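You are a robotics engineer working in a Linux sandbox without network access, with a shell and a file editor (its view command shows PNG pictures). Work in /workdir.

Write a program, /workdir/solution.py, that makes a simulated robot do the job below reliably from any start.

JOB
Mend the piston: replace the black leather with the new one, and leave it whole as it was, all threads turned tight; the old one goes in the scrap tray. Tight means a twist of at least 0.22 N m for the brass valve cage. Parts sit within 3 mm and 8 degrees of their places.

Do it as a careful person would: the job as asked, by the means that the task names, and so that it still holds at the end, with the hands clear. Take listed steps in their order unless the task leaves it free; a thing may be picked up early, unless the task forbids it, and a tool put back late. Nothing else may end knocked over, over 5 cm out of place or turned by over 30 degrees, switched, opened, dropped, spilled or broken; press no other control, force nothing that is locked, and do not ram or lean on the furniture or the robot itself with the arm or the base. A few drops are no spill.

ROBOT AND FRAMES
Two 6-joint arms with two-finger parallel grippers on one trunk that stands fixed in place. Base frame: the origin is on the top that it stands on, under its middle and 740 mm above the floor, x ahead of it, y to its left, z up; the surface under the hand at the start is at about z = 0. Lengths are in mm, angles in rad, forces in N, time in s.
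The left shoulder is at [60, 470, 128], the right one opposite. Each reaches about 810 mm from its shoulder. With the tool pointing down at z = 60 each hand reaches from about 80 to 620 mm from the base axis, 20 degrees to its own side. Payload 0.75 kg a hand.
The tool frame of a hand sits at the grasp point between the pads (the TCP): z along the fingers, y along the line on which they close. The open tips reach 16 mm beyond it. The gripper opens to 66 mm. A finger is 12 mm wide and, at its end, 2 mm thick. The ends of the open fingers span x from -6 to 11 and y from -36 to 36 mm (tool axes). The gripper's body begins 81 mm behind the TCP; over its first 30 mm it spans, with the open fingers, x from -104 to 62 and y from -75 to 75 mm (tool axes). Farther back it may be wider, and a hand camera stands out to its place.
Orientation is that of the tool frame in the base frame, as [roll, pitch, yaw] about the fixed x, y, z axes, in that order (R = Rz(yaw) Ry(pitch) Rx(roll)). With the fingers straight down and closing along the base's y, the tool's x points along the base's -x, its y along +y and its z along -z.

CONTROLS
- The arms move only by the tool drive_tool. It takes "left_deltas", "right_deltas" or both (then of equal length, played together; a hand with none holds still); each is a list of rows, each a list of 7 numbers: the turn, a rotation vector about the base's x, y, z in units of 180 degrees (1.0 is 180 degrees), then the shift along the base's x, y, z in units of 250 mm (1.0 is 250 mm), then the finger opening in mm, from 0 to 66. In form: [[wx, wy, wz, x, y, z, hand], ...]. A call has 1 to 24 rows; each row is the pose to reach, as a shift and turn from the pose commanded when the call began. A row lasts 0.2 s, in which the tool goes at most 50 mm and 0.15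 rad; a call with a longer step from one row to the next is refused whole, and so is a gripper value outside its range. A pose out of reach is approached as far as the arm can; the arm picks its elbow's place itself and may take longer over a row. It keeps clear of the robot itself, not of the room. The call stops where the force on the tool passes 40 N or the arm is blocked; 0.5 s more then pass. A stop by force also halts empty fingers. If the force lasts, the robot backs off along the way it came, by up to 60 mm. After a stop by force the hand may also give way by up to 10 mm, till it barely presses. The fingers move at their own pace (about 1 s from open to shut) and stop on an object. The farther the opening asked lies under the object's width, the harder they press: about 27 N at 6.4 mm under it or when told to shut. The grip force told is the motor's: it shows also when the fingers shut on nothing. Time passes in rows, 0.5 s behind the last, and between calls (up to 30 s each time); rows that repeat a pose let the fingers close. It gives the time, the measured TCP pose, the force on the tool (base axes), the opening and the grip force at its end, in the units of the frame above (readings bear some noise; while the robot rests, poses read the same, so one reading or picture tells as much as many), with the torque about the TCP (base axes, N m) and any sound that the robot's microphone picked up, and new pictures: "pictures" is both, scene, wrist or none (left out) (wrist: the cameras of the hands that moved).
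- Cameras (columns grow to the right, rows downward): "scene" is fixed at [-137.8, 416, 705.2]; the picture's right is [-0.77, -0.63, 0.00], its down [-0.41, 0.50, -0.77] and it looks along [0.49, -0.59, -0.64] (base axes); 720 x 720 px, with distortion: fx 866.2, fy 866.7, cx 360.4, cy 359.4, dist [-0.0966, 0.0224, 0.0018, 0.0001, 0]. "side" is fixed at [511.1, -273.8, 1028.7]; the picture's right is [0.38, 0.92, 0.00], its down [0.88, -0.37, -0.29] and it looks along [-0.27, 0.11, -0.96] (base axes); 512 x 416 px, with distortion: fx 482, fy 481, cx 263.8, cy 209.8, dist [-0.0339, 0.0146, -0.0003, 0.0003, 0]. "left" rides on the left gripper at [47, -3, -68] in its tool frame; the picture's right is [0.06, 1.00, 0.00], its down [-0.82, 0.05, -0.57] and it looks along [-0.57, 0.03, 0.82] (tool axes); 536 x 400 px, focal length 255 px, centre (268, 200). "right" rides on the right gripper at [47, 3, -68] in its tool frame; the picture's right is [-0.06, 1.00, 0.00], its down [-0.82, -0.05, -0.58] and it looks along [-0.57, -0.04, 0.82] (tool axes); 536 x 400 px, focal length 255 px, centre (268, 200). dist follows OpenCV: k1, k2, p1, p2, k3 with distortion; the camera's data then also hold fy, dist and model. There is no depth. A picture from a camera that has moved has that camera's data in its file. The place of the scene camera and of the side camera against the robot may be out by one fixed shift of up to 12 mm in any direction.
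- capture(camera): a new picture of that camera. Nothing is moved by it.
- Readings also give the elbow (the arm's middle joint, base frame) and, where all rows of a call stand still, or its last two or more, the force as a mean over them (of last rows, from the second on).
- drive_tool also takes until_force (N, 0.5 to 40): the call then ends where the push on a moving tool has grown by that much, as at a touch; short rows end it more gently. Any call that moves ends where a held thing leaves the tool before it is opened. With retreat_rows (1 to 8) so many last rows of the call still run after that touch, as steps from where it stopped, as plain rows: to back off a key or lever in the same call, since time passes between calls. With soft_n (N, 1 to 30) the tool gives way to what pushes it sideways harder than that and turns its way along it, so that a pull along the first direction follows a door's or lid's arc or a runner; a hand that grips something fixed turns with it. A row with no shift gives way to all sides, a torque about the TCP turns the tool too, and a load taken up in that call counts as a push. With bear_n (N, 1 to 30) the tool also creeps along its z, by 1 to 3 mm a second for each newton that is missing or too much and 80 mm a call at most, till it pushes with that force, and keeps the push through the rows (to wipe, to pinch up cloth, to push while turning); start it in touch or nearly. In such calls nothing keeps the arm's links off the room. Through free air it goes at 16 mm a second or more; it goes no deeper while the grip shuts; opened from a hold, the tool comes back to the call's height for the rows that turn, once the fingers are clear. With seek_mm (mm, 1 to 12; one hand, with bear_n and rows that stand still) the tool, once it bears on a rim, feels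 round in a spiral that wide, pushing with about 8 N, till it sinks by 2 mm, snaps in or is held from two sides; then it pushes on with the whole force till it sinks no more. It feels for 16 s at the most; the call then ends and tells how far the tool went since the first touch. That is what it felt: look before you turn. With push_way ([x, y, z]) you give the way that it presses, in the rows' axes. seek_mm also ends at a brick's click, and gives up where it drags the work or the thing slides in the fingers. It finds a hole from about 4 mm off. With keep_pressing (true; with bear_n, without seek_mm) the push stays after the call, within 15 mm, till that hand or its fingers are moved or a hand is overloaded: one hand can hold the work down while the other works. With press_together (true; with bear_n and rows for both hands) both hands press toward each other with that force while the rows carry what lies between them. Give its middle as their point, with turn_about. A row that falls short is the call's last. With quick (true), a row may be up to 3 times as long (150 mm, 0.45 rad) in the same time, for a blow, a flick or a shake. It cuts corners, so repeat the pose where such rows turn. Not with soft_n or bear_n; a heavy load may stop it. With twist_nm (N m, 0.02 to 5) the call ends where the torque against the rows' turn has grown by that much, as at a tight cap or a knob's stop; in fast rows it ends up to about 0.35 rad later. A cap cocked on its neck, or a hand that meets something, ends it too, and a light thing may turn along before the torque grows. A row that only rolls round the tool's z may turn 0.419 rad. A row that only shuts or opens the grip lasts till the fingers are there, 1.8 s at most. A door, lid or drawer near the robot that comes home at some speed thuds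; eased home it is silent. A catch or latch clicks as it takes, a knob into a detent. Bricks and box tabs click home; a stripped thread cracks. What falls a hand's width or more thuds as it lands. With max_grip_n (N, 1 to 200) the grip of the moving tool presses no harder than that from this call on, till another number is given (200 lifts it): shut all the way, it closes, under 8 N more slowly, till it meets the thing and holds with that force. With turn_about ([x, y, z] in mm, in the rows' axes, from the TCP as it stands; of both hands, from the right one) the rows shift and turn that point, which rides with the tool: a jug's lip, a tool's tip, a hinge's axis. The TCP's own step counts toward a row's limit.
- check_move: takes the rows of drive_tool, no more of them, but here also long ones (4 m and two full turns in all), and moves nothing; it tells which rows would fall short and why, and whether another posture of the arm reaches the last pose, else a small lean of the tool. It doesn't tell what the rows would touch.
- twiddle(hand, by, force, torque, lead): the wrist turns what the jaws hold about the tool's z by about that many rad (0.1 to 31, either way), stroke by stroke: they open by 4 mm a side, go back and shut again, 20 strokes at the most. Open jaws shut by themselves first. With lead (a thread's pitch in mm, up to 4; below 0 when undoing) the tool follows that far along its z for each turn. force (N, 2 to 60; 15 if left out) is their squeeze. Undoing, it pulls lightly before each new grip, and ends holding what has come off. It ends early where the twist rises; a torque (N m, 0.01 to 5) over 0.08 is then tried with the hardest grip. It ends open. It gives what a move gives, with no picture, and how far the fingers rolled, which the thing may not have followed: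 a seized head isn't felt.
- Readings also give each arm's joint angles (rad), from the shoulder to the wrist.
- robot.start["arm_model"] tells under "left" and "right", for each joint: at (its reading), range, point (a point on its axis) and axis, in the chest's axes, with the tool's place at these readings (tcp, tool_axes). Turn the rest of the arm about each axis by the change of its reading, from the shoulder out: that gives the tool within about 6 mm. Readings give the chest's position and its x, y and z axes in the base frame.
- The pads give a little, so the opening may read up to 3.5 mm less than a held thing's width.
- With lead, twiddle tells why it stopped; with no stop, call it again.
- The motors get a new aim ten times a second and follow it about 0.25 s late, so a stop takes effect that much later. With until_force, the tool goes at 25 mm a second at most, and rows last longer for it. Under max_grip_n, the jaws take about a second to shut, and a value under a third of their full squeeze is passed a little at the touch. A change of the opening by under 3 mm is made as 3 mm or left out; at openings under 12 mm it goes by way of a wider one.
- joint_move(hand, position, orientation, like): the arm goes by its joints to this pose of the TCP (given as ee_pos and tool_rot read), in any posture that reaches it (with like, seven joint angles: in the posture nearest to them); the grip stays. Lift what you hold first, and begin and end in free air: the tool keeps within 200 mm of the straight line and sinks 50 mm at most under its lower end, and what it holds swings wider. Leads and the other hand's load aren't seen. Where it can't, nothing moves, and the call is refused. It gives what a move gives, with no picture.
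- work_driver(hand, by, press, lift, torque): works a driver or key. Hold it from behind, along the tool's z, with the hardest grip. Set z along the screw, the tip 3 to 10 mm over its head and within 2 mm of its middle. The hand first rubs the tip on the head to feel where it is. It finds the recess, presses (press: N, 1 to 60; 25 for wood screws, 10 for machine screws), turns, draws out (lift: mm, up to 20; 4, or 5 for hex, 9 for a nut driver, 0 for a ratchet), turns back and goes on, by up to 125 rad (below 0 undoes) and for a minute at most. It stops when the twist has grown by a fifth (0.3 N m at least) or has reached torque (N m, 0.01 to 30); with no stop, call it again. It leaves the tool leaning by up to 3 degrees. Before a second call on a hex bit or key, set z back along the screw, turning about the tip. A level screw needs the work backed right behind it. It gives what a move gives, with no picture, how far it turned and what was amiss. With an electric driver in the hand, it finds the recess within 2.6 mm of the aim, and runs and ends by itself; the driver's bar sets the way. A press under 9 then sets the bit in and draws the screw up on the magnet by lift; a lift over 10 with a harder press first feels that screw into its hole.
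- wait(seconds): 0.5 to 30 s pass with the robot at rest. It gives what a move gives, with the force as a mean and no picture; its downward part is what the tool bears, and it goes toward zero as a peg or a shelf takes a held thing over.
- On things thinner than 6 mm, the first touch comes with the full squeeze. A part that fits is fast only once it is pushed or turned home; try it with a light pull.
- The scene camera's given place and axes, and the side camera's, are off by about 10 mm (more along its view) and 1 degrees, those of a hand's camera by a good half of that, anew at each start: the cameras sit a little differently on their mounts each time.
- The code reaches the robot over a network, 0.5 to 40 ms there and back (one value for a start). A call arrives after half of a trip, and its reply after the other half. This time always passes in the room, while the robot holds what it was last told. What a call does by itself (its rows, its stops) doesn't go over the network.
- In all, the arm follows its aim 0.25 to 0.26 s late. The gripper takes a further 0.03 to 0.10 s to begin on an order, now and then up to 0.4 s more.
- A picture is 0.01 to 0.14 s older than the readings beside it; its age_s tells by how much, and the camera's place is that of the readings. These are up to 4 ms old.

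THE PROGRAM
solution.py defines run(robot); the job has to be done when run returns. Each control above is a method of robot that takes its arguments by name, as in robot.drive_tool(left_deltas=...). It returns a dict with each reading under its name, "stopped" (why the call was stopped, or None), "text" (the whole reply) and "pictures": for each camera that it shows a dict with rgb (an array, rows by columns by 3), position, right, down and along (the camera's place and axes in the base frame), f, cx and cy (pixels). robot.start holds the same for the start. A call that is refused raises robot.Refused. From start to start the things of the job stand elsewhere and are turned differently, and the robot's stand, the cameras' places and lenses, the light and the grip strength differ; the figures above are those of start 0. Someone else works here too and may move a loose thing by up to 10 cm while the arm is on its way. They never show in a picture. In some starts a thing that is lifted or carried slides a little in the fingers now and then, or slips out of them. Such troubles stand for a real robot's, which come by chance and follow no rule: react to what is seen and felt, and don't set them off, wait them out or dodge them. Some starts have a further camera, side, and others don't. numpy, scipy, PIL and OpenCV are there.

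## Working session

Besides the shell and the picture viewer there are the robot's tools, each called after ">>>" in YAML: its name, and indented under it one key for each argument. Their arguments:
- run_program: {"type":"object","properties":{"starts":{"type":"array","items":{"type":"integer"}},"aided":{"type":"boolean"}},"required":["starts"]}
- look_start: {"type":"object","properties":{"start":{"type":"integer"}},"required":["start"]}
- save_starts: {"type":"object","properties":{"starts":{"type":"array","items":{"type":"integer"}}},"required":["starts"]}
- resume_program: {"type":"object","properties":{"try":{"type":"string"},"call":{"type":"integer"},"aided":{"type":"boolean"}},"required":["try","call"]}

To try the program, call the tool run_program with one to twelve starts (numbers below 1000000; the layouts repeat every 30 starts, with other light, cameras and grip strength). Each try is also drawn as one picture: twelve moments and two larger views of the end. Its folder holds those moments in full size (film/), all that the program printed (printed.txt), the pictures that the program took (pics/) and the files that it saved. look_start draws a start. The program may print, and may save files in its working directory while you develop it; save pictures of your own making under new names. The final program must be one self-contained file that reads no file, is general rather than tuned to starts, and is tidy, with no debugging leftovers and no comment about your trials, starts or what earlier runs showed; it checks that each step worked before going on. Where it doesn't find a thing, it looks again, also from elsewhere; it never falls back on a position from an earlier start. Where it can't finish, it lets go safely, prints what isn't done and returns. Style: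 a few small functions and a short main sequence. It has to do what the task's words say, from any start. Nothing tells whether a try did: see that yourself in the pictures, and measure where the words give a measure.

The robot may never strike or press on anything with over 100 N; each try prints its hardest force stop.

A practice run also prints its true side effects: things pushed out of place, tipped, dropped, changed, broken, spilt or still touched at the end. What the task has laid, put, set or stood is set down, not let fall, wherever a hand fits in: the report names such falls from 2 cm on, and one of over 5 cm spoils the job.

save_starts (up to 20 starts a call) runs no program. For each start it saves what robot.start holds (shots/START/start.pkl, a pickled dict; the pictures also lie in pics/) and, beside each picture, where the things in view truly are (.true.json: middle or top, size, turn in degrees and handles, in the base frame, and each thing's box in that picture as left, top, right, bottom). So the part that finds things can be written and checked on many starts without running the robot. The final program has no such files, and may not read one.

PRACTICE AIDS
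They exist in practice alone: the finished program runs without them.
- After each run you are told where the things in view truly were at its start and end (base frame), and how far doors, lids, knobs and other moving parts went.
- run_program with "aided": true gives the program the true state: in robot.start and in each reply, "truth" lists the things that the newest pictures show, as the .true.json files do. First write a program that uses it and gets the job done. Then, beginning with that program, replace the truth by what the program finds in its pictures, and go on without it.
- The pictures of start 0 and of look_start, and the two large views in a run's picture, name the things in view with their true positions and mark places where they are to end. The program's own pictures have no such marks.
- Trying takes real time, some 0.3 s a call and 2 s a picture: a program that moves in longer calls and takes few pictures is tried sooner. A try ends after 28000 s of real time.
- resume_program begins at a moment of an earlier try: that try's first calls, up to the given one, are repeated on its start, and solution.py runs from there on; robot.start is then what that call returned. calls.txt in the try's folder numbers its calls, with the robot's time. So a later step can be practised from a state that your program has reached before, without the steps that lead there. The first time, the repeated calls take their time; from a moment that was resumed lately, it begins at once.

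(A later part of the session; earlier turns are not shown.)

```bash
cd /workdir && ls && wc -l src/*.py dev/*.py && cat mk.sh && cat src/a_geo.py
```

```text
__pycache__
dev
mk.sh
pics
runs
shots
solution.py
src
src_v1
src_v2
src_v3
start0
   280 src/a_geo.py
    75 src/b_parts.py
   222 src/c_arm.py
   632 src/d_job.py
    17 src/e_run.py
    24 dev/blk.py
    37 dev/blk2.py
    18 dev/cal.py
    37 dev/cal1.py
    58 dev/cal2.py
    16 dev/cal3.py
    19 dev/cal4.py
   119 dev/dbg.py
    24 dev/e1.py
    18 dev/e2.py
    23 dev/e3.py
    32 dev/e4.py
    23 dev/e5.py
    29 dev/e6.py
    21 dev/fing.py
    35 dev/fing2.py
    43 dev/fric.py
    66 dev/geo.py
    52 dev/lib0.py
    10 dev/mv.py
    23 dev/off.py
     8 dev/sh.py
    15 dev/sheet.py
    14 dev/t1.py
    12 dev/t10.py
    12 dev/t11.py
    13 dev/t12.py
    13 dev/t13.py
    14 dev/t14.py
    11 dev/t15.py
    21 dev/t16.py
     7 dev/t17.py
    23 dev/t18.py
    15 dev/t19.py
     9 dev/t1b.py
    12 dev/t2.py
    11 dev/t3.py
    16 dev/t4.py
    15 dev/t5.py
     7 dev/t6.py
    10 dev/t7.py
    12 dev/t8.py
    11 dev/t9.py
    31 dev/x1.py
    10 dev/x2.py
    12 dev/x3.py
    14 dev/x4.py
     9 dev/x5.py
  2310 total
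#!/bin/bash
cd /workdir; cat src/a_geo.py src/b_parts.py src/c_arm.py src/d_job.py src/e_run.py "$@" > solution.py; python3 -m py_compile solution.py
"""Mends the piston: takes it apart, swaps the black leather for the new one, builds it up and tightens it.

Things are found by laying their outlines on the edges in the hand cameras' pictures, so each place
is known in the readings of the arm that handles it. The right arm does the mending and the left
one takes the old leather to the tray. After a failed step the part is looked for and the step is tried again.
"""
from contextlib import suppress

import cv2
import numpy as np
from scipy.spatial import cKDTree
from scipy.spatial.transform import Rotation


class Trouble(Exception):
    """A step that could not be done."""


# ---------------------------------------------------------------- poses (4 x 4, mm and rad)

def frame(place=(0, 0, 0), turn=(0, 0, 0)):
    pose = np.eye(4)
    pose[:3, :3], pose[:3, 3] = Rotation.from_rotvec(turn).as_matrix(), place
    return pose


def up(z):
    return frame((0, 0, z))


def spin(angle):
    return frame(turn=(0, 0, angle))


def tip(angle):
    return frame(turn=(0, angle, 0))


def inv(pose):
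    return np.linalg.inv(pose)


def apply(pose, points):
    return np.asarray(points, float) @ pose[:3, :3].T + pose[:3, 3]


def gap(a, b):
    """Shift and turn, in base axes, that lead from pose a to pose b."""
    return np.r_[b[:3, 3] - a[:3, 3], Rotation.from_matrix(b[:3, :3] @ a[:3, :3].T).as_rotvec()]


def moved(pose, step):
    new = frame(turn=step[3:]) @ pose
    new[:3, 3] = pose[:3, 3] + step[:3]
    return new


def tilt_of(pose):
    return np.arccos(np.clip(pose[2, 2], -1, 1))


def heading_of(pose):
    return np.arctan2(-pose[0, 1], pose[1, 1])


def level(pose):
    """The same place and axis, without any turn about that axis."""
    axis = np.cross([0, 0, 1], pose[:3, 2])
    return frame(pose[:3, 3], axis * tilt_of(pose) / (size(axis) + 1e-12))


def grid(*axes):
    return np.stack(np.meshgrid(*axes), -1).reshape(-1, len(axes)).astype(float)


def span(reach, step):
    return step * np.arange(-(reach // step), reach // step + 1)


size = np.linalg.norm
HERE, DOWN = np.eye(4), np.diag([-1., 1., -1., 1.])


# ---------------------------------------------------------------- shapes, known by their edges

def line(a, b, step=2.5):
    """Points along a straight edge, each with the edge's direction."""
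    a, b = np.array(a, float), np.array(b, float)
    count = max(2, int(size(b - a) / step))
    share = (np.arange(count)[:, None] + .5) / count
    return np.c_[a + (b - a) * share, np.tile((b - a) / size(b - a), (count, 1))]


def loop(corners, z, step=2.5):
    return np.vstack([line((*corners[i - 1], z), (*corners[i], z), step) for i in range(len(corners))])


def circle(radius, z):
    a = np.linspace(0, 2 * np.pi, int(16 + 1.6 * radius), endpoint=False)
    return np.c_[radius * np.cos(a), radius * np.sin(a), z + 0 * a, -np.sin(a), np.cos(a), 0 * a]


class Shape:
    """A round body given by its profile (radius, z), with the rims, walls and lines that show."""

    def __init__(self, profile=(), rims=(), walls=(), lines=(), radius=np.hypot):
        self.walls, self.radius = list(walls), radius
        self.fixed = np.vstack([circle(*rim) for rim in rims] + list(lines))
        self.solid = np.zeros((600, 300), np.uint8)
        if len(profile):
            cv2.fillPoly(self.solid, [np.round(np.array(profile) * 4).astype(np.int32)], 1)
            self.solid = cv2.erode(self.solid, np.ones((5, 5), np.uint8))
        self.middle = np.array([0, 0, self.fixed[:, 2].mean()])

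    def edges(self, eye):
        """The edges that show from the point eye."""
        edges = [self.fixed]
        far, way = np.hypot(*eye[:2]), np.arctan2(eye[1], eye[0])
        for radius, low, high in self.walls:
            if far > radius + 2:
                for a in way + np.array([-1, 1]) * np.arccos(radius / far):
                    x, y = radius * np.cos(a), radius * np.sin(a)
                    edges.append(line((x, y, low), (x, y, high)))
        edges = np.vstack(edges)
        return edges[~self.hides(edges[:, :3], eye)]

    def hides(self, points, eye):
        rays = (eye - points) / size(eye - points, axis=1)[:, None]
        path = points[:, None] + rays[:, None] * np.arange(1., 170, 1.2)[:, None]
        radius = np.minimum(self.radius(path[..., 0], path[..., 1]) * 4, 299).astype(int)
        height = np.clip(path[..., 2] * 4, -1, 599).astype(int)
        return self.solid[height, radius].any(axis=1)


# ---------------------------------------------------------------- pictures

class View:
    """A hand camera's picture, with the camera's pose and what the fingers cover."""

    def __init__(self, picture, camera, covered=None):
        self.image = cv2.GaussianBlur(picture["rgb"].astype(np.float32), (0, 0), .7)
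        self.focus, self.centre = picture["f"], np.array([picture["cx"], picture["cy"]]) - .5
        self.seen_from(camera)
        self.free = np.zeros(self.image.shape[:2], np.float32)
        self.free[4:-4, 4:-4] = 1
        for outline in covered or ():
            cv2.fillPoly(self.free, [np.round(outline).astype(np.int32)], 0)

    def seen_from(self, camera):
        self.camera, self.eye = camera, camera[:3, 3]
        return self

    def pixels(self, points):
        local = (points - self.eye) @ self.camera[:3, :3]
        return self.focus * local[..., :2] / np.maximum(local[..., 2:], 1) + self.centre

    def on_level(self, pixels, z):
        rays = np.c_[(pixels - self.centre) / self.focus, np.ones(len(pixels))] @ self.camera[:3, :3].T
        return self.eye + rays * (z - self.eye[2]) / np.minimum(rays[:, 2:], -.05)

    def at(self, pixels, image=None):
        image = self.image if image is None else image
        flat = np.resize(pixels.astype(np.float32), (-(-pixels.size // 2048), 1024, 2))
        values = cv2.remap(image, flat, None, cv2.INTER_LINEAR, borderMode=cv2.BORDER_REPLICATE)
        values = values.reshape(-1, *image.shape[2:])[:pixels.size // 2]
        return values.reshape(*pixels.shape[:-1], *image.shape[2:])

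    def hull(self, pixels):
        """A mask of the convex area round these pixels."""
        corners = cv2.convexHull(np.round(np.clip(pixels, -3000, 3000)).astype(np.int32))
        return cv2.fillConvexPoly(np.zeros_like(self.free), corners, 1)

    def share(self, mask, points, shifts):
        """For each shift, the share of the points that it brings onto the mask."""
        return self.at(self.pixels(points + shifts[:, None]), mask).mean(axis=1) if len(shifts) else np.zeros(0)

    def stands_out(self, mask, points):
        """How much more the mask fills the outline of these points than a band round it."""
        pixels = self.pixels(points)
        inside, edge, band = (self.hull(pixels.mean(axis=0) * (1 - k) + k * pixels) * self.free for k in (1, 1.1, 1.4))
        return (mask * inside).sum() / (inside.sum() + 1) - (mask * (band - edge)).sum() / ((band - edge).sum() + 1)

    def outline(self, points, ways):
        """Where edge points fall in the picture, and the edge's normal there."""
        pixels = self.pixels(points)
        along = self.pixels(points + .1 * ways) - pixels
        return pixels, along[..., ::-1] * [-1, 1] / (size(along, axis=-1, keepdims=True) + 1e-9)

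    def nearest_edge(self, pixels, normals, reach):
        """Distance along each normal to the likeliest edge, and how clear that edge is."""
        steps = np.arange(-reach - 1, reach + 1.1, .5)
        across = pixels[:, None] + steps[:, None] * normals[:, None]
        along = (normals[:, ::-1] * [1, -1])[:, None]
        shade = sum(self.at(across + k * along) for k in (-1, 0, 1)) / 3
        slope = size((shade[:, 2:] - shade[:, :-2]) / (shade.mean(axis=1, keepdims=True) + 25), axis=2)
        left, mid, right, steps = slope[:, :-2], slope[:, 1:-1], slope[:, 2:], steps[2:-2]
        merit = (mid >= left) * (mid >= right) * np.minimum(mid, .25) * np.exp(-(steps / reach) ** 2)
        best = np.arange(len(pixels)), merit.argmax(axis=1)
        left, mid, right = left[best], mid[best], right[best]
        clear = np.clip(mid / .12, 0, 1) * (merit[best] > .01)
        return steps[best[1]] + np.clip(.25 * (left - right) / np.minimum(left - 2 * mid + right, -1e-6), -1, 1), clear


def visible(view, parts, pose, others=()):
    """Edges of parts [(shape, place in the pose's frame)] that neither they nor others hide."""
    bodies = [(shape, inv(pose @ place)) for shape, place in parts] + [(s, inv(p)) for s, p in others]
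    found = []
    for index, (shape, place) in enumerate(parts):
        edges = shape.edges(apply(bodies[index][1], view.eye))
        edges = np.c_[apply(place, edges[:, :3]), edges[:, 3:] @ place[:3, :3].T]
        for other, back in bodies[:index] + bodies[index + 1:]:
            edges = edges[~other.hides(apply(back @ pose, edges[:, :3]), apply(back, view.eye))]
        found.append(edges)
    return np.vstack(found)


def likely(view, parts, poses, shifts, others=(), count=5):
    """Of the poses, each shifted by each shift, a few unlike ones whose edges meet most contrast."""
    if not len(shifts):
        return []
    scores = []
    for pose in poses:
        edges = visible(view, parts, pose, others)
        edges = edges[::1 + len(edges) // 130]
        points, ways = apply(pose, edges[:, :3]), edges[:, 3:] @ pose[:3, :3].T
        for some in np.array_split(shifts, 1 + len(shifts) // 3000):
            pixels, normals = view.outline(points + some[:, None], ways)
            one, two = view.at(pixels + 2 * normals), view.at(pixels - 2 * normals)
            free = view.at(pixels, view.free)
            contrast = np.minimum(size((one - two) / (one + two + 50), axis=2), .2)
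            scores.append((contrast * free).sum(axis=1) / np.maximum(free.sum(axis=1), .7 * len(edges) + 1e-9))
    marks = np.vstack([apply(place, shape.fixed[::9, :3]) for shape, place in parts])
    chosen, images = [], []
    for index in np.argsort(-np.concatenate(scores))[:400]:
        pose = frame(shifts[index % len(shifts)]) @ poses[index // len(shifts)]
        image = view.pixels(apply(pose, marks))
        if len(chosen) < count and all(size(image - other, axis=1).mean() > 4 for other in images):
            chosen.append(pose)
            images.append(image)
    return chosen


def fit(views, parts, guess, spread, others=(), reaches=(6, 4, 3, 2, 2)):
    """Pose that lays the parts' edges on those in the pictures, and the share that match.

    spread is how far the guess may be out: sideways, in height, in tilt and in turn.
    """
    pivot = frame(np.mean([apply(place, shape.middle) for shape, place in parts], axis=0))
    stiffness = np.diag((.6 / np.array(spread, float)[[0, 0, 1, 2, 2, 3]]) ** 2)
    state, pose = np.zeros(6), guess
    for reach in reaches:
        slopes, misses, clears = [], [], []
        for view in views:
            edges = visible(view, parts, pose, others)
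            points = apply(pose, edges[:, :3])
            pixels, normals = view.outline(points, edges[:, 3:] @ pose[:3, :3].T)
            seen = view.at(pixels, view.free) > .9
            if seen.sum() < 12:
                return guess, 0.
            miss, clear = view.nearest_edge(pixels[seen], normals[seen], reach)
            slope = np.transpose([((view.pixels(points + .01 * axis) - pixels) * normals).sum(axis=1) * 100
                                  for axis in guess[:3, :3].T])
            lever = (points - apply(pose, pivot[:3, 3])) @ guess[:3, :3]
            slopes.append(np.c_[slope, np.cross(lever, slope)][seen])
            misses.append(miss)
            clears.append(clear)
        slope, miss, clear = np.vstack(slopes), np.concatenate(misses), np.concatenate(clears)
        step = np.zeros(6)
        for width in reach * np.array([1, .6, .4, .3, .25, .25]):
            weighted = slope.T * clear / (1 + ((miss - slope @ step) / width) ** 2) ** 2
            step = np.linalg.solve(weighted @ slope + stiffness, weighted @ miss - stiffness @ state)
        state += step
        pose = guess @ pivot @ frame(state[:3], state[3:]) @ inv(pivot)
    return pose, float(np.mean(clear * np.exp(-(miss - slope @ step) ** 2)))


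def search(view, parts, poses, shifts, spread, others=(), count=5):
    """The best fit that starts from one of the likely poses, and its share of matching edges."""
    fits = [fit([view], parts, pose, spread, others) for pose in likely(view, parts, poses, shifts, others, count)]
    return max(fits, key=lambda result: result[1], default=(None, 0.))
```

```bash
cd /workdir && cat src/b_parts.py
```

```text
# ---------------------------------------------------------------- the things of the job (mm)

def rounded(x, y, radius=0.):
    """Corners of a rectangle of half sides x and y."""
    turns = np.linspace(0, np.pi / 2, 3) if radius else [0]
    return [(sx * (x - radius) + radius * np.cos(a + k * np.pi / 2), sy * (y - radius) + radius * np.sin(a + k * np.pi / 2))
            for k, (sx, sy) in enumerate([(1, 1), (-1, 1), (-1, -1), (1, -1)]) for a in turns]


HEXAGON = [(18.15 * np.cos(a), 18.15 * np.sin(a)) for a in np.arange(6) * np.pi / 3]
CUP = [(14.7, 0), (26, 0), (28, 4), (28, 18), (26, 18), (24, 4), (14.7, 4)]

BLOCK = Shape([(0, 0), (60, 0), (60, 29), (0, 29)], lines=[loop(rounded(44.8, 60), 29, 4), loop(rounded(45, 60), 0, 4)],
              radius=lambda x, y: np.maximum(abs(x) * 4 / 3, abs(y)))
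STEM = Shape([(0, 33), (26, 33), (26, 38), (14, 38), (14, 104), (12.5, 106), (0, 106)],
             rims=[(26, 38), (14, 38)], walls=[(14, 40, 104)])
POPPET = Shape([(0, 0), (12.5, 0), (12.5, 5.5), (5, 5.5), (6.2, 20), (4.8, 21.7), (0, 21.7)],
               rims=[(12.4, 0), (12.5, 3.1), (12.5, 5.3), (6.2, 20.1), (4.8, 21.7)])
LEATHER = Shape(CUP, rims=[(28, 18), (26.1, 18), (14.7, 4), (14.7, 0), (28, 3.9)])
WORN = Shape(CUP, rims=[(27.7, 17.5), (14.7, 4), (14.7, 0), (28, 3.5)])
RING = Shape([(14.6, 0), (22.5, 0), (22.5, 25), (21.4, 26), (15.4, 26), (14.6, 25)],
             rims=[(22.5, 24.9), (21.4, 26), (14.5, 25.1), (15.3, 26), (14.9, 0), (22.5, .8)], walls=[(22.5, 1, 25)])
CAGE = Shape([(14.5, 0), (22.5, 0), (22.5, 37), (14.5, 37), (14.5, 65), (21.6, 65), (21.6, 69), (16.5, 69),
              (16.5, 89), (0, 89), (0, 60), (14.5, 60)],
             rims=[(5.8, 89), (21.6, 68.9), (21.6, 65), (22.4, 37.3), (22.5, .5)], walls=[(22.5, 1, 37)],
             lines=[loop(HEXAGON, 89, 2)] + [line((*corner, 70), (*corner, 88)) for corner in HEXAGON])
TRAY = Shape(lines=[loop(rounded(70, 55, 12), 30, 5)])


SOCKET, POPPET_SEAT, STEM_TOP, CAGE_TOP = 22., 106., 128., 170.
LEAFLET_LEAN = .35


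class Part:
    """A loose part: its look, its seat on the piston, how it is gripped, and its pose on the table."""

    def __init__(self, name, shape, colour, seat, grip, waist, widths, squeeze, has_top=True):
        self.name, self.shape, self.colour, self.seat, self.has_top = name, shape, colour, seat, has_top
        self.grip, self.waist, self.widths, self.squeeze = grip, waist, widths, squeeze
        self.pose = None

    def fits(self, opening):
        return self.widths[0] < opening < self.widths[1]

    def place(self):
        return apply(self.pose, self.shape.middle)

    def resting(self, tilt):
        """Its pose when it touches level ground with its top tipped that far ahead."""
        pose = tip(tilt) @ frame(-self.shape.middle)
        return up(-apply(pose, self.shape.fixed[:, :3])[:, 2].min()) @ pose

    def in_hand(self, slant=0.):
        """Its pose in the tool frame, gripped from above or, at a slant to its axis, by the waist."""
        if not slant:
            return inv(frame((0 if self.shape is CAGE else 2, 0, self.grip)) @ DOWN)
        return inv(up(self.waist) @ tip(-slant) @ DOWN @ frame((-3, 0, -8)))


def box(*sides, step=15):
    """Points that fill a box with these (least, greatest) x, y and z."""
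    return grid(*(np.linspace(low, high, 1 + int(np.ceil((high - low) / step))) for low, high in sides))


def post(x, y, radius, height):
    return np.vstack([circle(radius, z)[::2, :3] + [x, y, 0] for z in np.linspace(0, height, 2 + height // 12)])


HAND = np.vstack([box((-6, 10), (-38, 38), (0, 16)), box((-25, 15), (-58, 58), (-25, -25)),
                  box((-35, 25), (-78, 78), (-50, -50)), box((25, 85), (-35, 35), (-45, -45)),
                  box((-104, 62), (-75, 75), (-81, -81), step=22), box((-104, 85), (-75, 75), (-140, -140), step=40)])
BLOCK_BULK = np.vstack([box((-45, 45), (-60, 60), (5, 29), step=8), box((-12, 12), (-85, 85), (0, 5), step=8)])
TRAY_BULK = box((-85, 85), (-70, 70), (0, 35))
```

```bash
cd /workdir && cat src/c_arm.py
```

```text
# ---------------------------------------------------------------- an arm with its hand and camera

JOINTS = [0, 1, 3, 4, 5, 6]
OPEN = 66.


def finger_lines(width, side, margin=0.):
    """Corners of a finger's outline in the tool frame: inner edge, tip, outer edge."""
    y = side * (width / 2 - margin)
    back, front = np.array([-1.7 - margin, y, 16 + margin]), np.array([8.3 + margin, y, 16 + margin])
    outer = front + [0, side * (1.55 + 2 * margin), 0]
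    return back + 70 * np.array([-.354, side * .096, -1]), back, front, outer, outer + 28 * np.array([.2, side * .44, -1])


def rows_between(start, end):
    """Poses that lead from start to end in steps that one row may take."""
    step = gap(start, end)
    count = int(1 + max(size(step[:3]) / 45, size(step[3:]) / .135))
    return [moved(start, step * row / count) for row in range(1, count + 1)]


class Arm:
    def __init__(self, robot, side):
        self.robot, self.side = robot, side
        model, chest = robot.start["arm_model"][side], np.array(robot.start["chest position"])
        self.zero, self.limits = np.array(model["at"])[JOINTS], np.array(model["range"])[JOINTS]
        self.pivots, self.axes = np.array(model["point"])[JOINTS] + chest, np.array(model["axis"])[JOINTS]
        self.tool = frame(model["tcp"] + chest, Rotation.from_matrix(np.transpose(model["tool_axes"])).as_rotvec())
        self.shoulder, self.skew = self.pivots[0, :2], np.zeros(3)
        self.read(robot.start)
        self.aim, self.goal, self.opening, self.held = self.told, self.pose, OPEN, None
        self.sag, self.free_sag, self.way, self.drag = np.zeros(6), np.zeros(6), np.zeros(3), 7.
        sign = self.mirror = 1 if side == "right" else -1
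        axes = [[-.0598 * sign, .9982, 0], [-.8167, -.0489 * sign, -.575], [-.574, -.0344 * sign, .8182]]
        self.mount = frame((47, 2.8 * sign, -68.1), Rotation.from_matrix(np.transpose(axes)).as_rotvec())

    def read(self, reply):
        """Takes the readings: the hand's pose as the motors tell it, and with its true lean."""
        turn = Rotation.from_euler("xyz", reply[self.side + "_tool_rot"])
        self.told = frame(reply[self.side + "_ee_pos"], turn.as_rotvec())
        self.pose = self.turned(self.told, self.skew)
        self.joints = self.solve(self.told, np.array(reply[self.side + "_joint angles"])[JOINTS])
        self.width, self.force, self.torque = (reply[self.side + key] for key in ("_grip_width", "_contact_force", "_torque"))
        self.reply = reply

    def turned(self, pose, turn):
        """The pose, turned on the spot about axes that swing with the shoulder."""
        return moved(pose, np.r_[0, 0, 0, apply(spin(self.bearing(pose[:3, 3])), turn)])

    def trim(self, upright):
        """Learns the hand's true lean from a thing that stands upright; gives that thing's pose anew."""
        before = self.pose
        self.skew = self.skew + apply(spin(-self.bearing(before[:3, 3])), np.cross(upright[:3, 2], [0, 0, 1]))
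        self.read(self.reply)
        return self.pose @ inv(before) @ upright

    def forward(self, joints):
        """Tool pose at these joint angles, and its rate of change with each."""
        chain, pivots, axes = np.eye(4), [], []
        for pivot, axis, angle in zip(self.pivots, self.axes, joints - self.zero):
            pivots.append(apply(chain, pivot))
            axes.append(chain[:3, :3] @ axis)
            link = frame(turn=axis * angle)
            link[:3, 3] = pivot - link[:3, :3] @ pivot
            chain = chain @ link
        pose = chain @ self.tool
        return pose, np.c_[np.cross(axes, pose[:3, 3] - np.array(pivots)), axes].T

    def solve(self, goal, joints):
        for _ in range(40):
            pose, rates = self.forward(joints)
            step = np.linalg.lstsq(rates, gap(pose, goal), rcond=None)[0]
            joints = joints + step * min(1, .3 / (abs(step).max() + 1e-9))
            if abs(step).max() < 1e-4:
                break
        return joints

    def bearing(self, place):
        """Direction from the shoulder to a place: the hand's heading there with the wrist in the middle."""
        return np.arctan2(*(place[:2] - self.shoulder)[::-1])

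    def posture(self, goal):
        bearing = self.bearing(goal[:3, 3])
        roll = (bearing - np.arctan2(goal[1, 1], goal[0, 1]) + 1.5 * np.pi) % (2 * np.pi) - np.pi
        return self.solve(goal, np.array([self.mirror * bearing, .3, 1., 0, 1.6, self.mirror * roll]))

    def reaches(self, goal):
        """Whether the arm gets there within its limits, with elbow and wrist bent and clear of the shoulder."""
        joints = self.posture(goal)
        inside = (joints > self.limits[:, 0] + .05) & (joints < self.limits[:, 1] - .05)
        clear = size(apply(goal, (0, 0, -180))[:2] - self.shoulder) > 140 or goal[2, 3] > 200
        return inside.all() and clear and min(joints[[2, 4]]) > .48 and size(gap(self.forward(joints)[0], goal)) < 1

    def eased(self, goal):
        """The goal, with the fingers leaning outward as far as the arm needs to reach it."""
        across = spin(self.bearing(goal[:3, 3]))[:3, 1]
        for lean in np.arange(0, .9, .05):
            pose = moved(goal, np.r_[0, 0, 0, -lean * across])
            if self.reaches(pose):
                return pose
        raise Trouble("a place is out of reach")

    def drive(self, aims, **options):
        steps = [gap(self.aim, aim) for aim in aims]
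        rows = [[*(step[3:] / np.pi).tolist(), *(step[:3] / 250).tolist(), float(self.opening)] for step in steps]
        try:
            self.read(self.robot.drive_tool(**{self.side + "_deltas": rows, "pictures": "none", **options}))
        except self.robot.Refused as refusal:
            raise Trouble(refusal) from refusal
        self.aim = self.told if self.reply["stopped"] else aims[-1]
        if self.reply["stopped"]:
            raise Trouble(self.reply["stopped"])
        if "out of reach" in self.reply["text"] or size(gap(self.told, self.aim)[:3]) > 50:
            self.aim = moved(self.told, self.sag)
            raise Trouble("a move fell short")

    def led(self, pose, joints):
        """The command that brings the hand to rest at pose, against the arm's sag and friction."""
        friction = np.array([.0013, .004 + 1.2e-5 * size(pose[:2, 3] - self.shoulder), .0065])
        return moved(pose, self.sag + self.forward(joints)[1][:, :3] @ (self.way * friction))

    def move(self, goal, pace=30., gain=1.):
        """Goes straight to goal; that share of what is missed is added to the sag."""
        self.goal, goal, start, first = goal, self.turned(goal, -self.skew), self.told, self.joints
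        step = gap(start, goal)
        last = self.posture(goal if size(step[3:]) > .012 else frame(step[:3]) @ start)
        last[:3] = np.where(((last - first)[:3] * self.way <= 0) & (abs(last - first)[:3] < .002), first[:3], last[:3])
        step = gap(start, self.forward(last)[0])
        count = int(1 + max(size(step[:3]) / pace, abs(last - first).max() / .08))
        joints, aims = first, [self.aim]
        for share in np.arange(1, count + 1) / count:
            pose = self.forward(first + share * (last - first))[0]
            pose[:3, 3] = start[:3, 3] + share * step[:3]
            before, joints = joints, self.solve(pose, joints)
            self.way = np.where(abs(joints - before)[:3] > .0019 / count, np.sign(joints - before)[:3], self.way)
            if len(aims) == 1:
                aims += rows_between(aims[-1], self.led(start, first))
            aims += rows_between(aims[-1], self.led(pose, joints))
        for index in range(1, len(aims), 24):
            self.drive(aims[index:index + 24])
        self.sag = np.clip(self.sag + gain * gap(self.told, pose), *np.outer([-1, 1], [25] * 3 + [.08] * 3))
        if gain == 1:
            self.free_sag = self.sag

    def creep(self, goal, pace=4.):
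        """A short move near or in touch with something, in which no sideways push can build up."""
        self.move(goal, pace, .7)
        self.sag = self.free_sag + np.clip(self.sag - self.free_sag, *np.outer([-1, 1], [2, 2, 25, .02, .02, .02]))

    def settle(self, goal, within=1.5):
        """Moves till the hand is that near to goal."""
        for _ in range(4):
            self.move(goal, 16)
            miss = gap(self.pose, goal)
            if size(miss[:3]) < within and size(miss[3:]) < max(.015, within / 100):
                break

    def travel(self, goal, height, within=2.):
        """Up to a safe height, across, and down to goal."""
        if size(goal[:2, 3] - self.pose[:2, 3]) > 15 or size(gap(self.pose, goal)[3:]) > .3:
            for pose in (self.pose, goal):
                if pose[2, 3] < height - 5:
                    self.move(self.eased(up(height - pose[2, 3]) @ pose))
        self.settle(self.eased(goal), within)

    def lower(self, goal, step, push=7.):
        """Goes on down from the last goal to this one in short steps; False where it meets that push."""
        back = gap(goal, self.goal)
        for share in np.linspace(1, 0, int(2 + size(back[:3]) / step))[1:]:
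            sag = self.sag
            self.creep(moved(goal, share * back))
            lag = self.pose[2, 3] - self.goal[2, 3]
            if lag > .8 and self.force[2] > self.drag + push * (1 if lag < 2.5 else .5):
                self.sag = sag
                self.move(self.pose, gain=0)
                return False
            if lag < 1:
                self.drag += .3 * (max(self.force[2], 3) - self.drag)
        return True

    def roll(self, angle, **options):
        """Turns the hand about its own axis, anticlockwise from above, by the last joint alone."""
        count = int(1 + abs(angle) / .18)
        self.drive([self.aim @ spin(-angle * row / count) for row in range(1, count + 1)], **options)

    def grip(self, opening, force=200):
        self.opening = opening
        self.drive([self.aim], max_grip_n=force)
        return self.width

    def slant(self):
        """Angle between the fingers and the axis of the part that they hold."""
        return tilt_of(DOWN @ self.held)

    def release(self, opening=OPEN):
        self.held = None
        self.grip(opening)

    def look(self):
        self.drive([self.aim], pictures="wrist")
        picture = self.reply["pictures"][self.side]
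        lens = View(picture, self.mount)
        covered = []
        for side in (-1, 1):
            outline = lens.pixels(np.array(finger_lines(self.width, side, .9)))
            covered.append(np.vstack([outline, outline[-1] + [side * 600, 60], [outline[0, 0] + side * 600, 900]]))
        return View(picture, self.pose @ self.mount, covered)

    def calibrate(self, picture):
        """Finds how the camera sits on the hand from where the open fingers show."""
        lines = []
        for side in (-1, 1):
            root, back, front, outer, top = finger_lines(OPEN, side)
            lines += [line((root + back) / 2, back, 2), line(back, front, 1.2), line(outer, top, 1.5)]
        shifts = grid(span(16, .8), span(16, .8), span(32, 2)) @ self.mount[:3, :3].T
        pose, match = search(View(picture, self.mount), [(Shape(lines=lines), HERE)], [HERE], shifts,
                             (5, 5, .008, .008), count=8)
        if match > .8:
            self.mount = inv(pose) @ self.mount
        return match > .8
```

```bash
cd /workdir && sed -n 1,330p src/d_job.py
```

```text
# ---------------------------------------------------------------- what is on the bench, and where

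GOOD, SURE = .45, .65  # shares of a shape's edges that a picture has to show


def tones(view):
    """Warmth and brightness of each pixel."""
    logs = np.log(view.image + 10)
    return np.dstack([logs[..., 0] - logs[..., 2], logs.mean(axis=2)])


def best(results):
    return max(results, key=lambda result: result[1], default=(None, 0.))


def floor(place):
    """The table's pose under a place."""
    return frame((*place[:2], 0))


def hand_for(pose, heading, held, lift=0.):
    """Tool pose that brings a part, held so, lift mm above pose."""
    return level(pose) @ spin(heading) @ up(lift) @ inv(held)


def nearest_flat(pose, heading):
    """The heading nearest to this one in which the fingers meet two flats of the cage's head."""
    return heading + (heading_of(pose) - heading + np.pi / 6) % (np.pi / 3) - np.pi / 6


class Bench:
    def __init__(self, robot):
        self.right, self.left = Arm(robot, "right"), Arm(robot, "left")
        leather = dict(grip=21, waist=11, widths=(47, 60), squeeze=10)
        self.worn = Part("black leather", WORN, "black", seat=38, has_top=False, **leather)
        self.new = Part("new leather", LEATHER, "warm", seat=38, **leather)
        self.upper = Part("upper leather", LEATHER, "warm", seat=68, **leather)
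        self.ring = Part("spacer ring", RING, "warm", seat=42, grip=34, waist=15, widths=(38, 48), squeeze=18, has_top=False)
        self.cage = Part("valve cage", CAGE, "warm", seat=72, grip=90, waist=82, widths=(27, 48), squeeze=200)
        self.parts = [self.worn, self.new, self.ring, self.upper, self.cage]
        self.stack = [self.worn, self.ring, self.upper, self.cage]
        self.piston = self.tray = None
        self.leaflet, self.table = np.zeros((0, 3)), {}

    def model(self, *without):
        """The piston's shapes with their places on it."""
        parts = [(BLOCK, HERE), (STEM, HERE)] + [(part.shape, up(part.seat)) for part in self.stack if part not in without]
        return parts if self.cage in self.stack else parts + [(POPPET, up(POPPET_SEAT))]

    def bodies(self, *without):
        return [(shape, self.piston @ place) for shape, place in self.model(*without)]

    def height_of(self, pose):
        return (inv(self.piston) @ pose)[2, 3]

    def safe(self, part=None):
        """Height of the TCP at which the hand, with this part, clears the piston and the loose parts."""
        return (CAGE_TOP if self.cage in self.stack else STEM_TOP) + 24 + (part.grip if part else 16)

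    def bulks(self, but):
        """Points on the piston, on its block and on each loose part but that one."""
        column = post(0, 0, 28, int(CAGE_TOP if self.cage in self.stack else STEM_TOP))
        loose = [apply(part.pose, part.shape.fixed[:, :3]) for part in self.parts if part.pose is not None and part is not but]
        return [apply(self.piston, column), apply(self.piston, BLOCK_BULK), *loose]

    def obstacles(self, but):
        """A tree of points on all things but that part."""
        robot = [post(*arm.shoulder, *bulk) for arm in (self.right, self.left) for bulk in ((105, 12), (70, 250))]
        return cKDTree(np.vstack([post(0, 0, 55, 300), *robot, self.leaflet, apply(self.tray, TRAY_BULK), *self.bulks(but)]))

    def crowding(self, part, poses):
        """How far, up to 40 mm and more where it is all round, things reach toward the hand in each pose."""
        points = np.array([apply(pose, HAND) for pose in poses])
        return size(np.maximum(0, 40 - self.obstacles(part).query(points, distance_upper_bound=40)[0]), 8, axis=1)

    def roomiest(self, arm, part, options):
        """Of the options (cost, tool pose, ...), the cheapest within reach, with crowding as a further cost."""
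        costs = self.crowding(part, [option[1] for option in options]) + [option[0] for option in options]
        for index in np.argsort(costs):
            if arm.reaches(options[index][1]) and arm.reaches(options[index][1] @ up(-45)):
                return options[index][1:]
        raise Trouble(f"the {part.name} is out of reach")

    # ---- seeing

    def overview(self, arm, bearing, radius):
        """A picture of the table from high up, that way and that far from the shoulder."""
        arm.travel(frame((*arm.shoulder, 335), (0, 0, bearing)) @ frame((radius, 0, 0)) @ tip(.2) @ DOWN, 290, 15)
        view = arm.look()
        self.table.setdefault(arm, np.median(tones(view)[:260, 130:410][view.free[:260, 130:410] > 0], axis=0))
        return view

    def masks(self, arm, view):
        """Where the picture shows the leaflet and, off it, something warm in colour or black."""
        warmth, light = np.moveaxis(tones(view) - self.table[arm], 2, 0)
        white = cv2.morphologyEx((light - 1.5 * warmth > .85) * view.free, cv2.MORPH_OPEN, np.ones((9, 9)))
        patches = cv2.findContours(white.astype(np.uint8), cv2.RETR_EXTERNAL, cv2.CHAIN_APPROX_SIMPLE)[0]
        patches = [patch[:, 0] for patch in patches if cv2.contourArea(patch) > 2000]
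        paper = view.hull(np.vstack(patches)) if patches else 0 * white
        hue, bare = warmth + .3 * light, view.free * (1 - paper)
        return {"paper": paper, "warm": (hue > .24) * bare, "black": ((light < -.4) & (hue < -.15)) * bare}

    def note_leaflet(self, view):
        pixels = np.argwhere(self.masks(self.right, view)["paper"][::4, ::4])[:, ::-1] * 4.
        cells = np.unique(np.round(view.on_level(pixels, 0) / 15) * 15, axis=0)
        cells = cells[size(cells, axis=1) < 750]
        self.leaflet = np.vstack([self.leaflet] + [cells + [LEAFLET_LEAN * z, 0, z] for z in range(10, 280, 20)])

    def spot_piston(self, view):
        """Pose of the piston, found by its block, and how well it matches."""
        middle, shifts = frame((280, -150, 0)), grid(span(260, 3), span(330, 3), [0])
        shifts = shifts[view.share(self.masks(self.right, view)["warm"], apply(middle, circle(38, 29)[::4, :3]), shifts) > .6]
        poses = [middle @ spin(angle) for angle in np.arange(-12, 12) * np.pi / 24]
        return best(fit([view], self.model(self.cage), pose, (6, 8, .04, .1), [(CAGE, pose @ up(self.cage.seat))])
                    for pose in likely(view, [(BLOCK, HERE)], poses, shifts, count=8))

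    def spot_tray(self, view, near, reach, turn):
        """Pose of the tray near a place, and how well it matches."""
        poses = [near @ spin(angle) for angle in span(turn, np.pi / 24)]
        return search(view, [(TRAY, HERE)], poses, grid(span(reach, 4), span(reach, 4), [0]), (6, 8, .03, .1))

    def spot(self, arm, view, part, ground, reach, toppled=True):
        """Pose of a part within reach of a place on the ground, standing or toppled, and how well it matches."""
        mask = self.masks(arm, view)[part.colour]
        for points in self.bulks(part) if arm is self.right else ():
            mask = mask * (1 - view.hull(view.pixels(points)))
        step = size(view.eye - ground[:3, 3]) / 130
        shifts = grid(span(reach, step), span(reach, step), span(7, 3.5))
        shifts = shifts[view.share(mask, apply(ground, box((-20, 20), (-20, 20), (14, 14))), shifts) > .2]
        core = circle(*{CAGE: (11, 80), RING: (18.5, 25)}.get(part.shape, (25, 17)))[::4, :3]
        stances = [(0, turn) for turn in np.arange(6 if part is self.cage else 1) * np.pi / 18]
        stances += ([(np.pi, 0)] * part.has_top + [(np.pi / 2, turn) for turn in np.arange(24) * np.pi / 12]) * toppled
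        results = []
        for tilt, turn in stances:
            lying = tilt == np.pi / 2
            if lying and best(results)[1] > SURE:
                break
            pose = ground @ spin(turn) @ part.resting(tilt)
            some = shifts[view.share(mask, apply(pose, core), shifts) > .55]
            pose, match = search(view, [(part.shape, HERE)], [pose], some, (5, 6, .15, .02) if lying else (5, 6, .02, .1),
                                 count=2 if lying else 4)
            if match and view.stands_out(mask, apply(pose, part.shape.fixed[:, :3])) > .35:
                results.append((pose, match - .1 * (tilt > 0)))
        return best(results)

    def find(self, arm, part, last):
        """Looks for a loose part, first from above its last place and then from all round."""
        radius, results = size(last[:2] - arm.shoulder), []
        for aside, back in [(0, 100), (.35, 170), (-.35, 170), (.35, 30), (-.35, 30), (.8, 100), (-.8, 100)]:
            view = self.overview(arm, arm.bearing(last) + aside, np.clip(radius - back, 200, 400))
            results.append(self.spot(arm, view, part, floor(view.on_level(np.array([[268, 170.]]), 0)[0]), 300))
            if best(results)[1] > SURE - .04 * len(results):
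                part.pose = best(results)[0]
                return
        raise Trouble(f"the {part.name} was not found")

    def find_tray(self):
        for bearing, radius in [(-.8, 340), (-.5, 340), (-1.05, 340), (-.65, 390), (-.8, 240), (-.2, 300)]:
            near = frame((*self.left.shoulder, 0), (0, 0, bearing)) @ frame((radius + 120, 0, 0))
            pose, match = self.spot_tray(self.overview(self.left, bearing, radius), near, 230, np.pi / 2)
            if match > .78:
                self.tray = frame((*pose[:2, 3], 0), (0, 0, heading_of(pose)))
                return
        raise Trouble("the scrap tray was not found")

    def tray_heading(self):
        """The left hand's heading in which the fingers open along the tray's long side."""
        heading = heading_of(self.tray) + np.pi / 2
        return heading - np.pi * np.round((heading - self.left.bearing(self.tray[:3, 3])) / np.pi)

    def look_past(self, arm):
        """A picture in which a leather in the hand counts as covered, like the fingers."""
        view = arm.look()
        if arm.held is not None:
            view.free *= 1 - view.hull(view.pixels(apply(arm.pose @ arm.held, post(0, 0, 32, 20))))
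        return view

    def vantage(self, height):
        """The left hand's pose at that height from which the tray and its surroundings show best."""
        arm, view, options = self.left, self.look_past(self.left), []
        rim = apply(self.tray, np.vstack([TRAY.fixed[:, :3], TRAY.fixed[:, :3] * [1.3, 1.3, 1]]))
        for offset in grid(np.arange(-300, 1, 20), span(60, 30), [height]):
            pose = floor(self.tray[:3, 3]) @ spin(arm.bearing(self.tray[:3, 3])) @ frame(offset) @ DOWN
            shown = view.at(view.pixels(apply(arm.pose @ inv(pose), rim)), view.free).mean()
            options.append((.12 * size(offset[:2]) - 100 * shown, pose))
        return self.roomiest(arm, self.worn, options)[0]

    def see_tray(self):
        """Looks at the tray from near by and takes its pose anew; with a load in the way, only if it has moved."""
        arm = self.left
        for height in (170, 220, 260, 170, 220):
            arm.travel(self.vantage(height), self.safe(self.worn), 5)
            view = self.look_past(arm)
            pose, match = self.spot_tray(view, floor(self.tray[:3, 3]) @ spin(heading_of(self.tray)), 110, .55)
            if match > SURE:
                in_place = size(gap(self.tray, pose)[:2]) < 25
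                if arm.held is None or not in_place:
                    self.tray = pose
                if in_place:
                    return view
            elif arm.held is None:
                self.find_tray()
        raise Trouble("the scrap tray is not seen clearly")

    def see_top(self, view):
        """Pose of the cage or, where that is off, of the poppet, and its match; the body may lean in its block."""
        capped, results = self.cage in self.stack, []
        shape, seat = (CAGE, self.cage.seat + 4) if capped else (POPPET, POPPET_SEAT)
        for lean in (0, .19):
            poses = [self.piston @ up(SOCKET) @ frame(turn=turn) @ up(seat - SOCKET)
                     for turn in grid(span(lean, .06), span(lean, .06), span(.53 * capped, .26))]
            results.append(search(view, [(shape, HERE)], poses, grid(span(6, 1.2), span(6, 1.2), span(6, 1.5)), (3, 3, .02, .1)))
            if best(results)[1] > SURE:
                break
        return best(results)

    def see_on_stem(self, view, part, low, high):
        """Pose of a part that hangs on the stem between these heights, and how well it matches."""
        near = level(self.piston) @ spin(heading_of(self.right.pose)) @ up((low + high) / 2)
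        shifts = grid(span(4, 1), span(4, 1), span((high - low) / 2, 1)) @ near[:3, :3].T
        poses = [near @ spin(turn) for turn in span(.53 * (part is self.cage), .13)]
        return search(view, [(part.shape, HERE)], poses, shifts, (3, 3, .01, .1), self.bodies(part)[2:], count=4)

    def see_held(self, arm, part):
        """Takes the held part's pose in the tool frame anew: it may have swung, and a leather may be pressed oval."""
        view, results = arm.look(), []
        for swings in (span(.11, .1), span(1.65, .1)) if part.fits(arm.width) else ():
            poses = [arm.pose @ up(10) @ tip(swing) @ up(-10) @ arm.held for swing in swings]
            results += [search(view, [(part.shape, np.diag([1 + .6 * oval, 1 - oval, 1, 1]))], poses,
                               grid(span(5, 1), span(5, 1), span(7, 1)), (3, 4, .06, 1e-4))
                        for oval in ((0,) if part.shape in (RING, CAGE) else (0, .025, .05))]
            if best(results)[1] > GOOD + .1:
                break
        if best(results)[1] < GOOD:
            raise Trouble(f"the {part.name} is not seen in the hand")
        arm.held = inv(arm.pose) @ best(results)[0]

    def is_in_tray(self, part):
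        """Looks whether the part lies in the tray, and notes it."""
        view = self.see_tray()
        shifts = grid(span(44, 1.5), span(30, 1.5), span(6, 3)) @ self.tray[:3, :3].T
        pose, match = search(view, [(part.shape, HERE)], [self.tray @ up(4)], shifts, (5, 6, .1, .1))
        if match > GOOD:
            part.pose = pose
        return match > GOOD

    # ---- planning

    def grasp_for(self, arm, part):
        """Tool pose that takes a loose part, and the part's pose in the hand."""
        tilt, bearing = tilt_of(part.pose), arm.bearing(part.pose[:3, 3])
        if abs(tilt - np.pi / 2) < 1:
            across = np.cross([0, 0, 1], part.pose[:3, 2])
            across /= size(across)
            pose = part.pose @ spin(np.arctan2(-across @ part.pose[:3, 0], across @ part.pose[:3, 1]))
            stances = [(cost, pose, tilt - lean) for cost, lean in ((0, .7), (25, 0))]
        else:
            turns = span(2.8, .175)
            if part is self.cage:
                turns = nearest_flat(part.pose, bearing) - bearing + span(2.2, np.pi / 3)
            flip = tip(np.pi * (tilt > 2))
            stances = [(4 * abs(turn) + 40 * (slant == .4), level(part.pose @ flip) @ spin(bearing + turn) @ flip, slant)
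                       for turn in turns for slant in ((0, .4) if tilt < 2 else (np.pi - .7,))]
        return self.roomiest(arm, part, [(cost, pose @ inv(part.in_hand(slant)), part.in_hand(slant))
                                         for cost, pose, slant in stances])

    def free_spot(self, arm, part, held):
        """A clear place on the table for a part held so, and the hand's heading there."""
        places = grid(np.arange(80, 440, 15), np.arange(-470, 300, 15))
        places = places[abs(size(places - arm.shoulder, axis=1) - 395) < 155]
        costs = .03 * size(places - self.piston[:2, 3], axis=1)
        for user in (arm, self.left) if part is self.worn else (arm,):
            costs += .004 * np.maximum(0, size(places - user.shoulder, axis=1) - 460) ** 2
        if part is not self.worn and self.worn in self.stack:
            costs += .3 * np.maximum(0, 620 - size(places - self.left.shoulder, axis=1))
        for height, wanted in ((20, 95), (100, 125)):
            costs += np.maximum(0, wanted - self.obstacles(part).query(np.c_[places, np.full(len(places), height)])[0])
        options = [(costs[index] + 4 * abs(turn), floor(places[index]), arm.bearing(places[index]) + turn)
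                   for index in np.argsort(costs)[:60] for turn in span(1.8, .35)]
        return self.roomiest(arm, part, [(cost, hand_for(ground, heading, held), ground, heading)
                                         for cost, ground, heading in options])[1:]


# ---------------------------------------------------------------- the steps of the job

TIGHT = .48  # N m over the free running twist: 0.22 and a margin for the joints' friction


class Job(Bench):
    def straighten(self, top):
        """Takes the top of a body that is cocked in its block, and stands it upright."""
        arm, capped = self.right, self.cage in self.stack
        heading, reach = (nearest_flat(top, self.heading()), self.cage.grip) if capped else (self.heading(), 4)
        grasp = hand_for(top, heading, DOWN, reach)
        arm.settle(grasp @ up(-25), 2.5)
        arm.lower(grasp, 9)
        arm.grip(0, 12)
        arm.settle(hand_for(self.piston, heading, DOWN, size(grasp[:3, 3] - self.piston[:3, 3]) - 2), 2.5)
        arm.release()
        arm.move(up(30) @ arm.pose, 10)

    def see_piston(self, heading, height, reach=3):
        """Looks down on the piston with the empty hand, takes its pose anew, and sees that it stands straight."""
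        shifts = grid(span(reach, 1 + reach // 20), span(reach, 1 + reach // 20), span(reach * .6 + 1.5, 1.5 + reach // 10))
        for _ in range(3):
            self.right.travel(level(self.piston) @ spin(heading) @ up(height) @ DOWN, self.safe())
            view, parts = self.right.look(), self.model(self.cage)
            hidden = [(CAGE, self.piston @ up(self.cage.seat))] if self.cage in self.stack else []
            pose, match = search(view, parts, [self.piston], shifts, (2, 2, .01, .02), hidden, count=3)
            if match < GOOD - .12:
                break
            self.piston = pose
            top, shown = self.see_top(view)
            place = inv(pose) @ top
            if shown > GOOD and size(apply(place, (0, 0, 70 if hidden else 10))[:2]) > (12 if hidden else 7):
                self.straighten(top)
                continue
            if min(match, shown) < GOOD:
                break
            parts += [(CAGE, up(place[2, 3]) @ spin(heading_of(place)))] if hidden else []
            self.piston = self.right.trim(fit([view], parts, pose, (2, 2, .015, .02))[0])
            return view.seen_from(self.right.pose @ self.right.mount)
        raise Trouble("the piston does not look as it should")

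    def find_piston(self):
        """Looks round till the piston shows, and checks it from close by."""
        for place in [(.9, 270), (.5, 250), (1.25, 340), (.75, 350), (.1, 250), (1.5, 250), (.75, 220), (.4, 340)]:
            self.piston, match = self.spot_piston(self.overview(self.right, *place))
```

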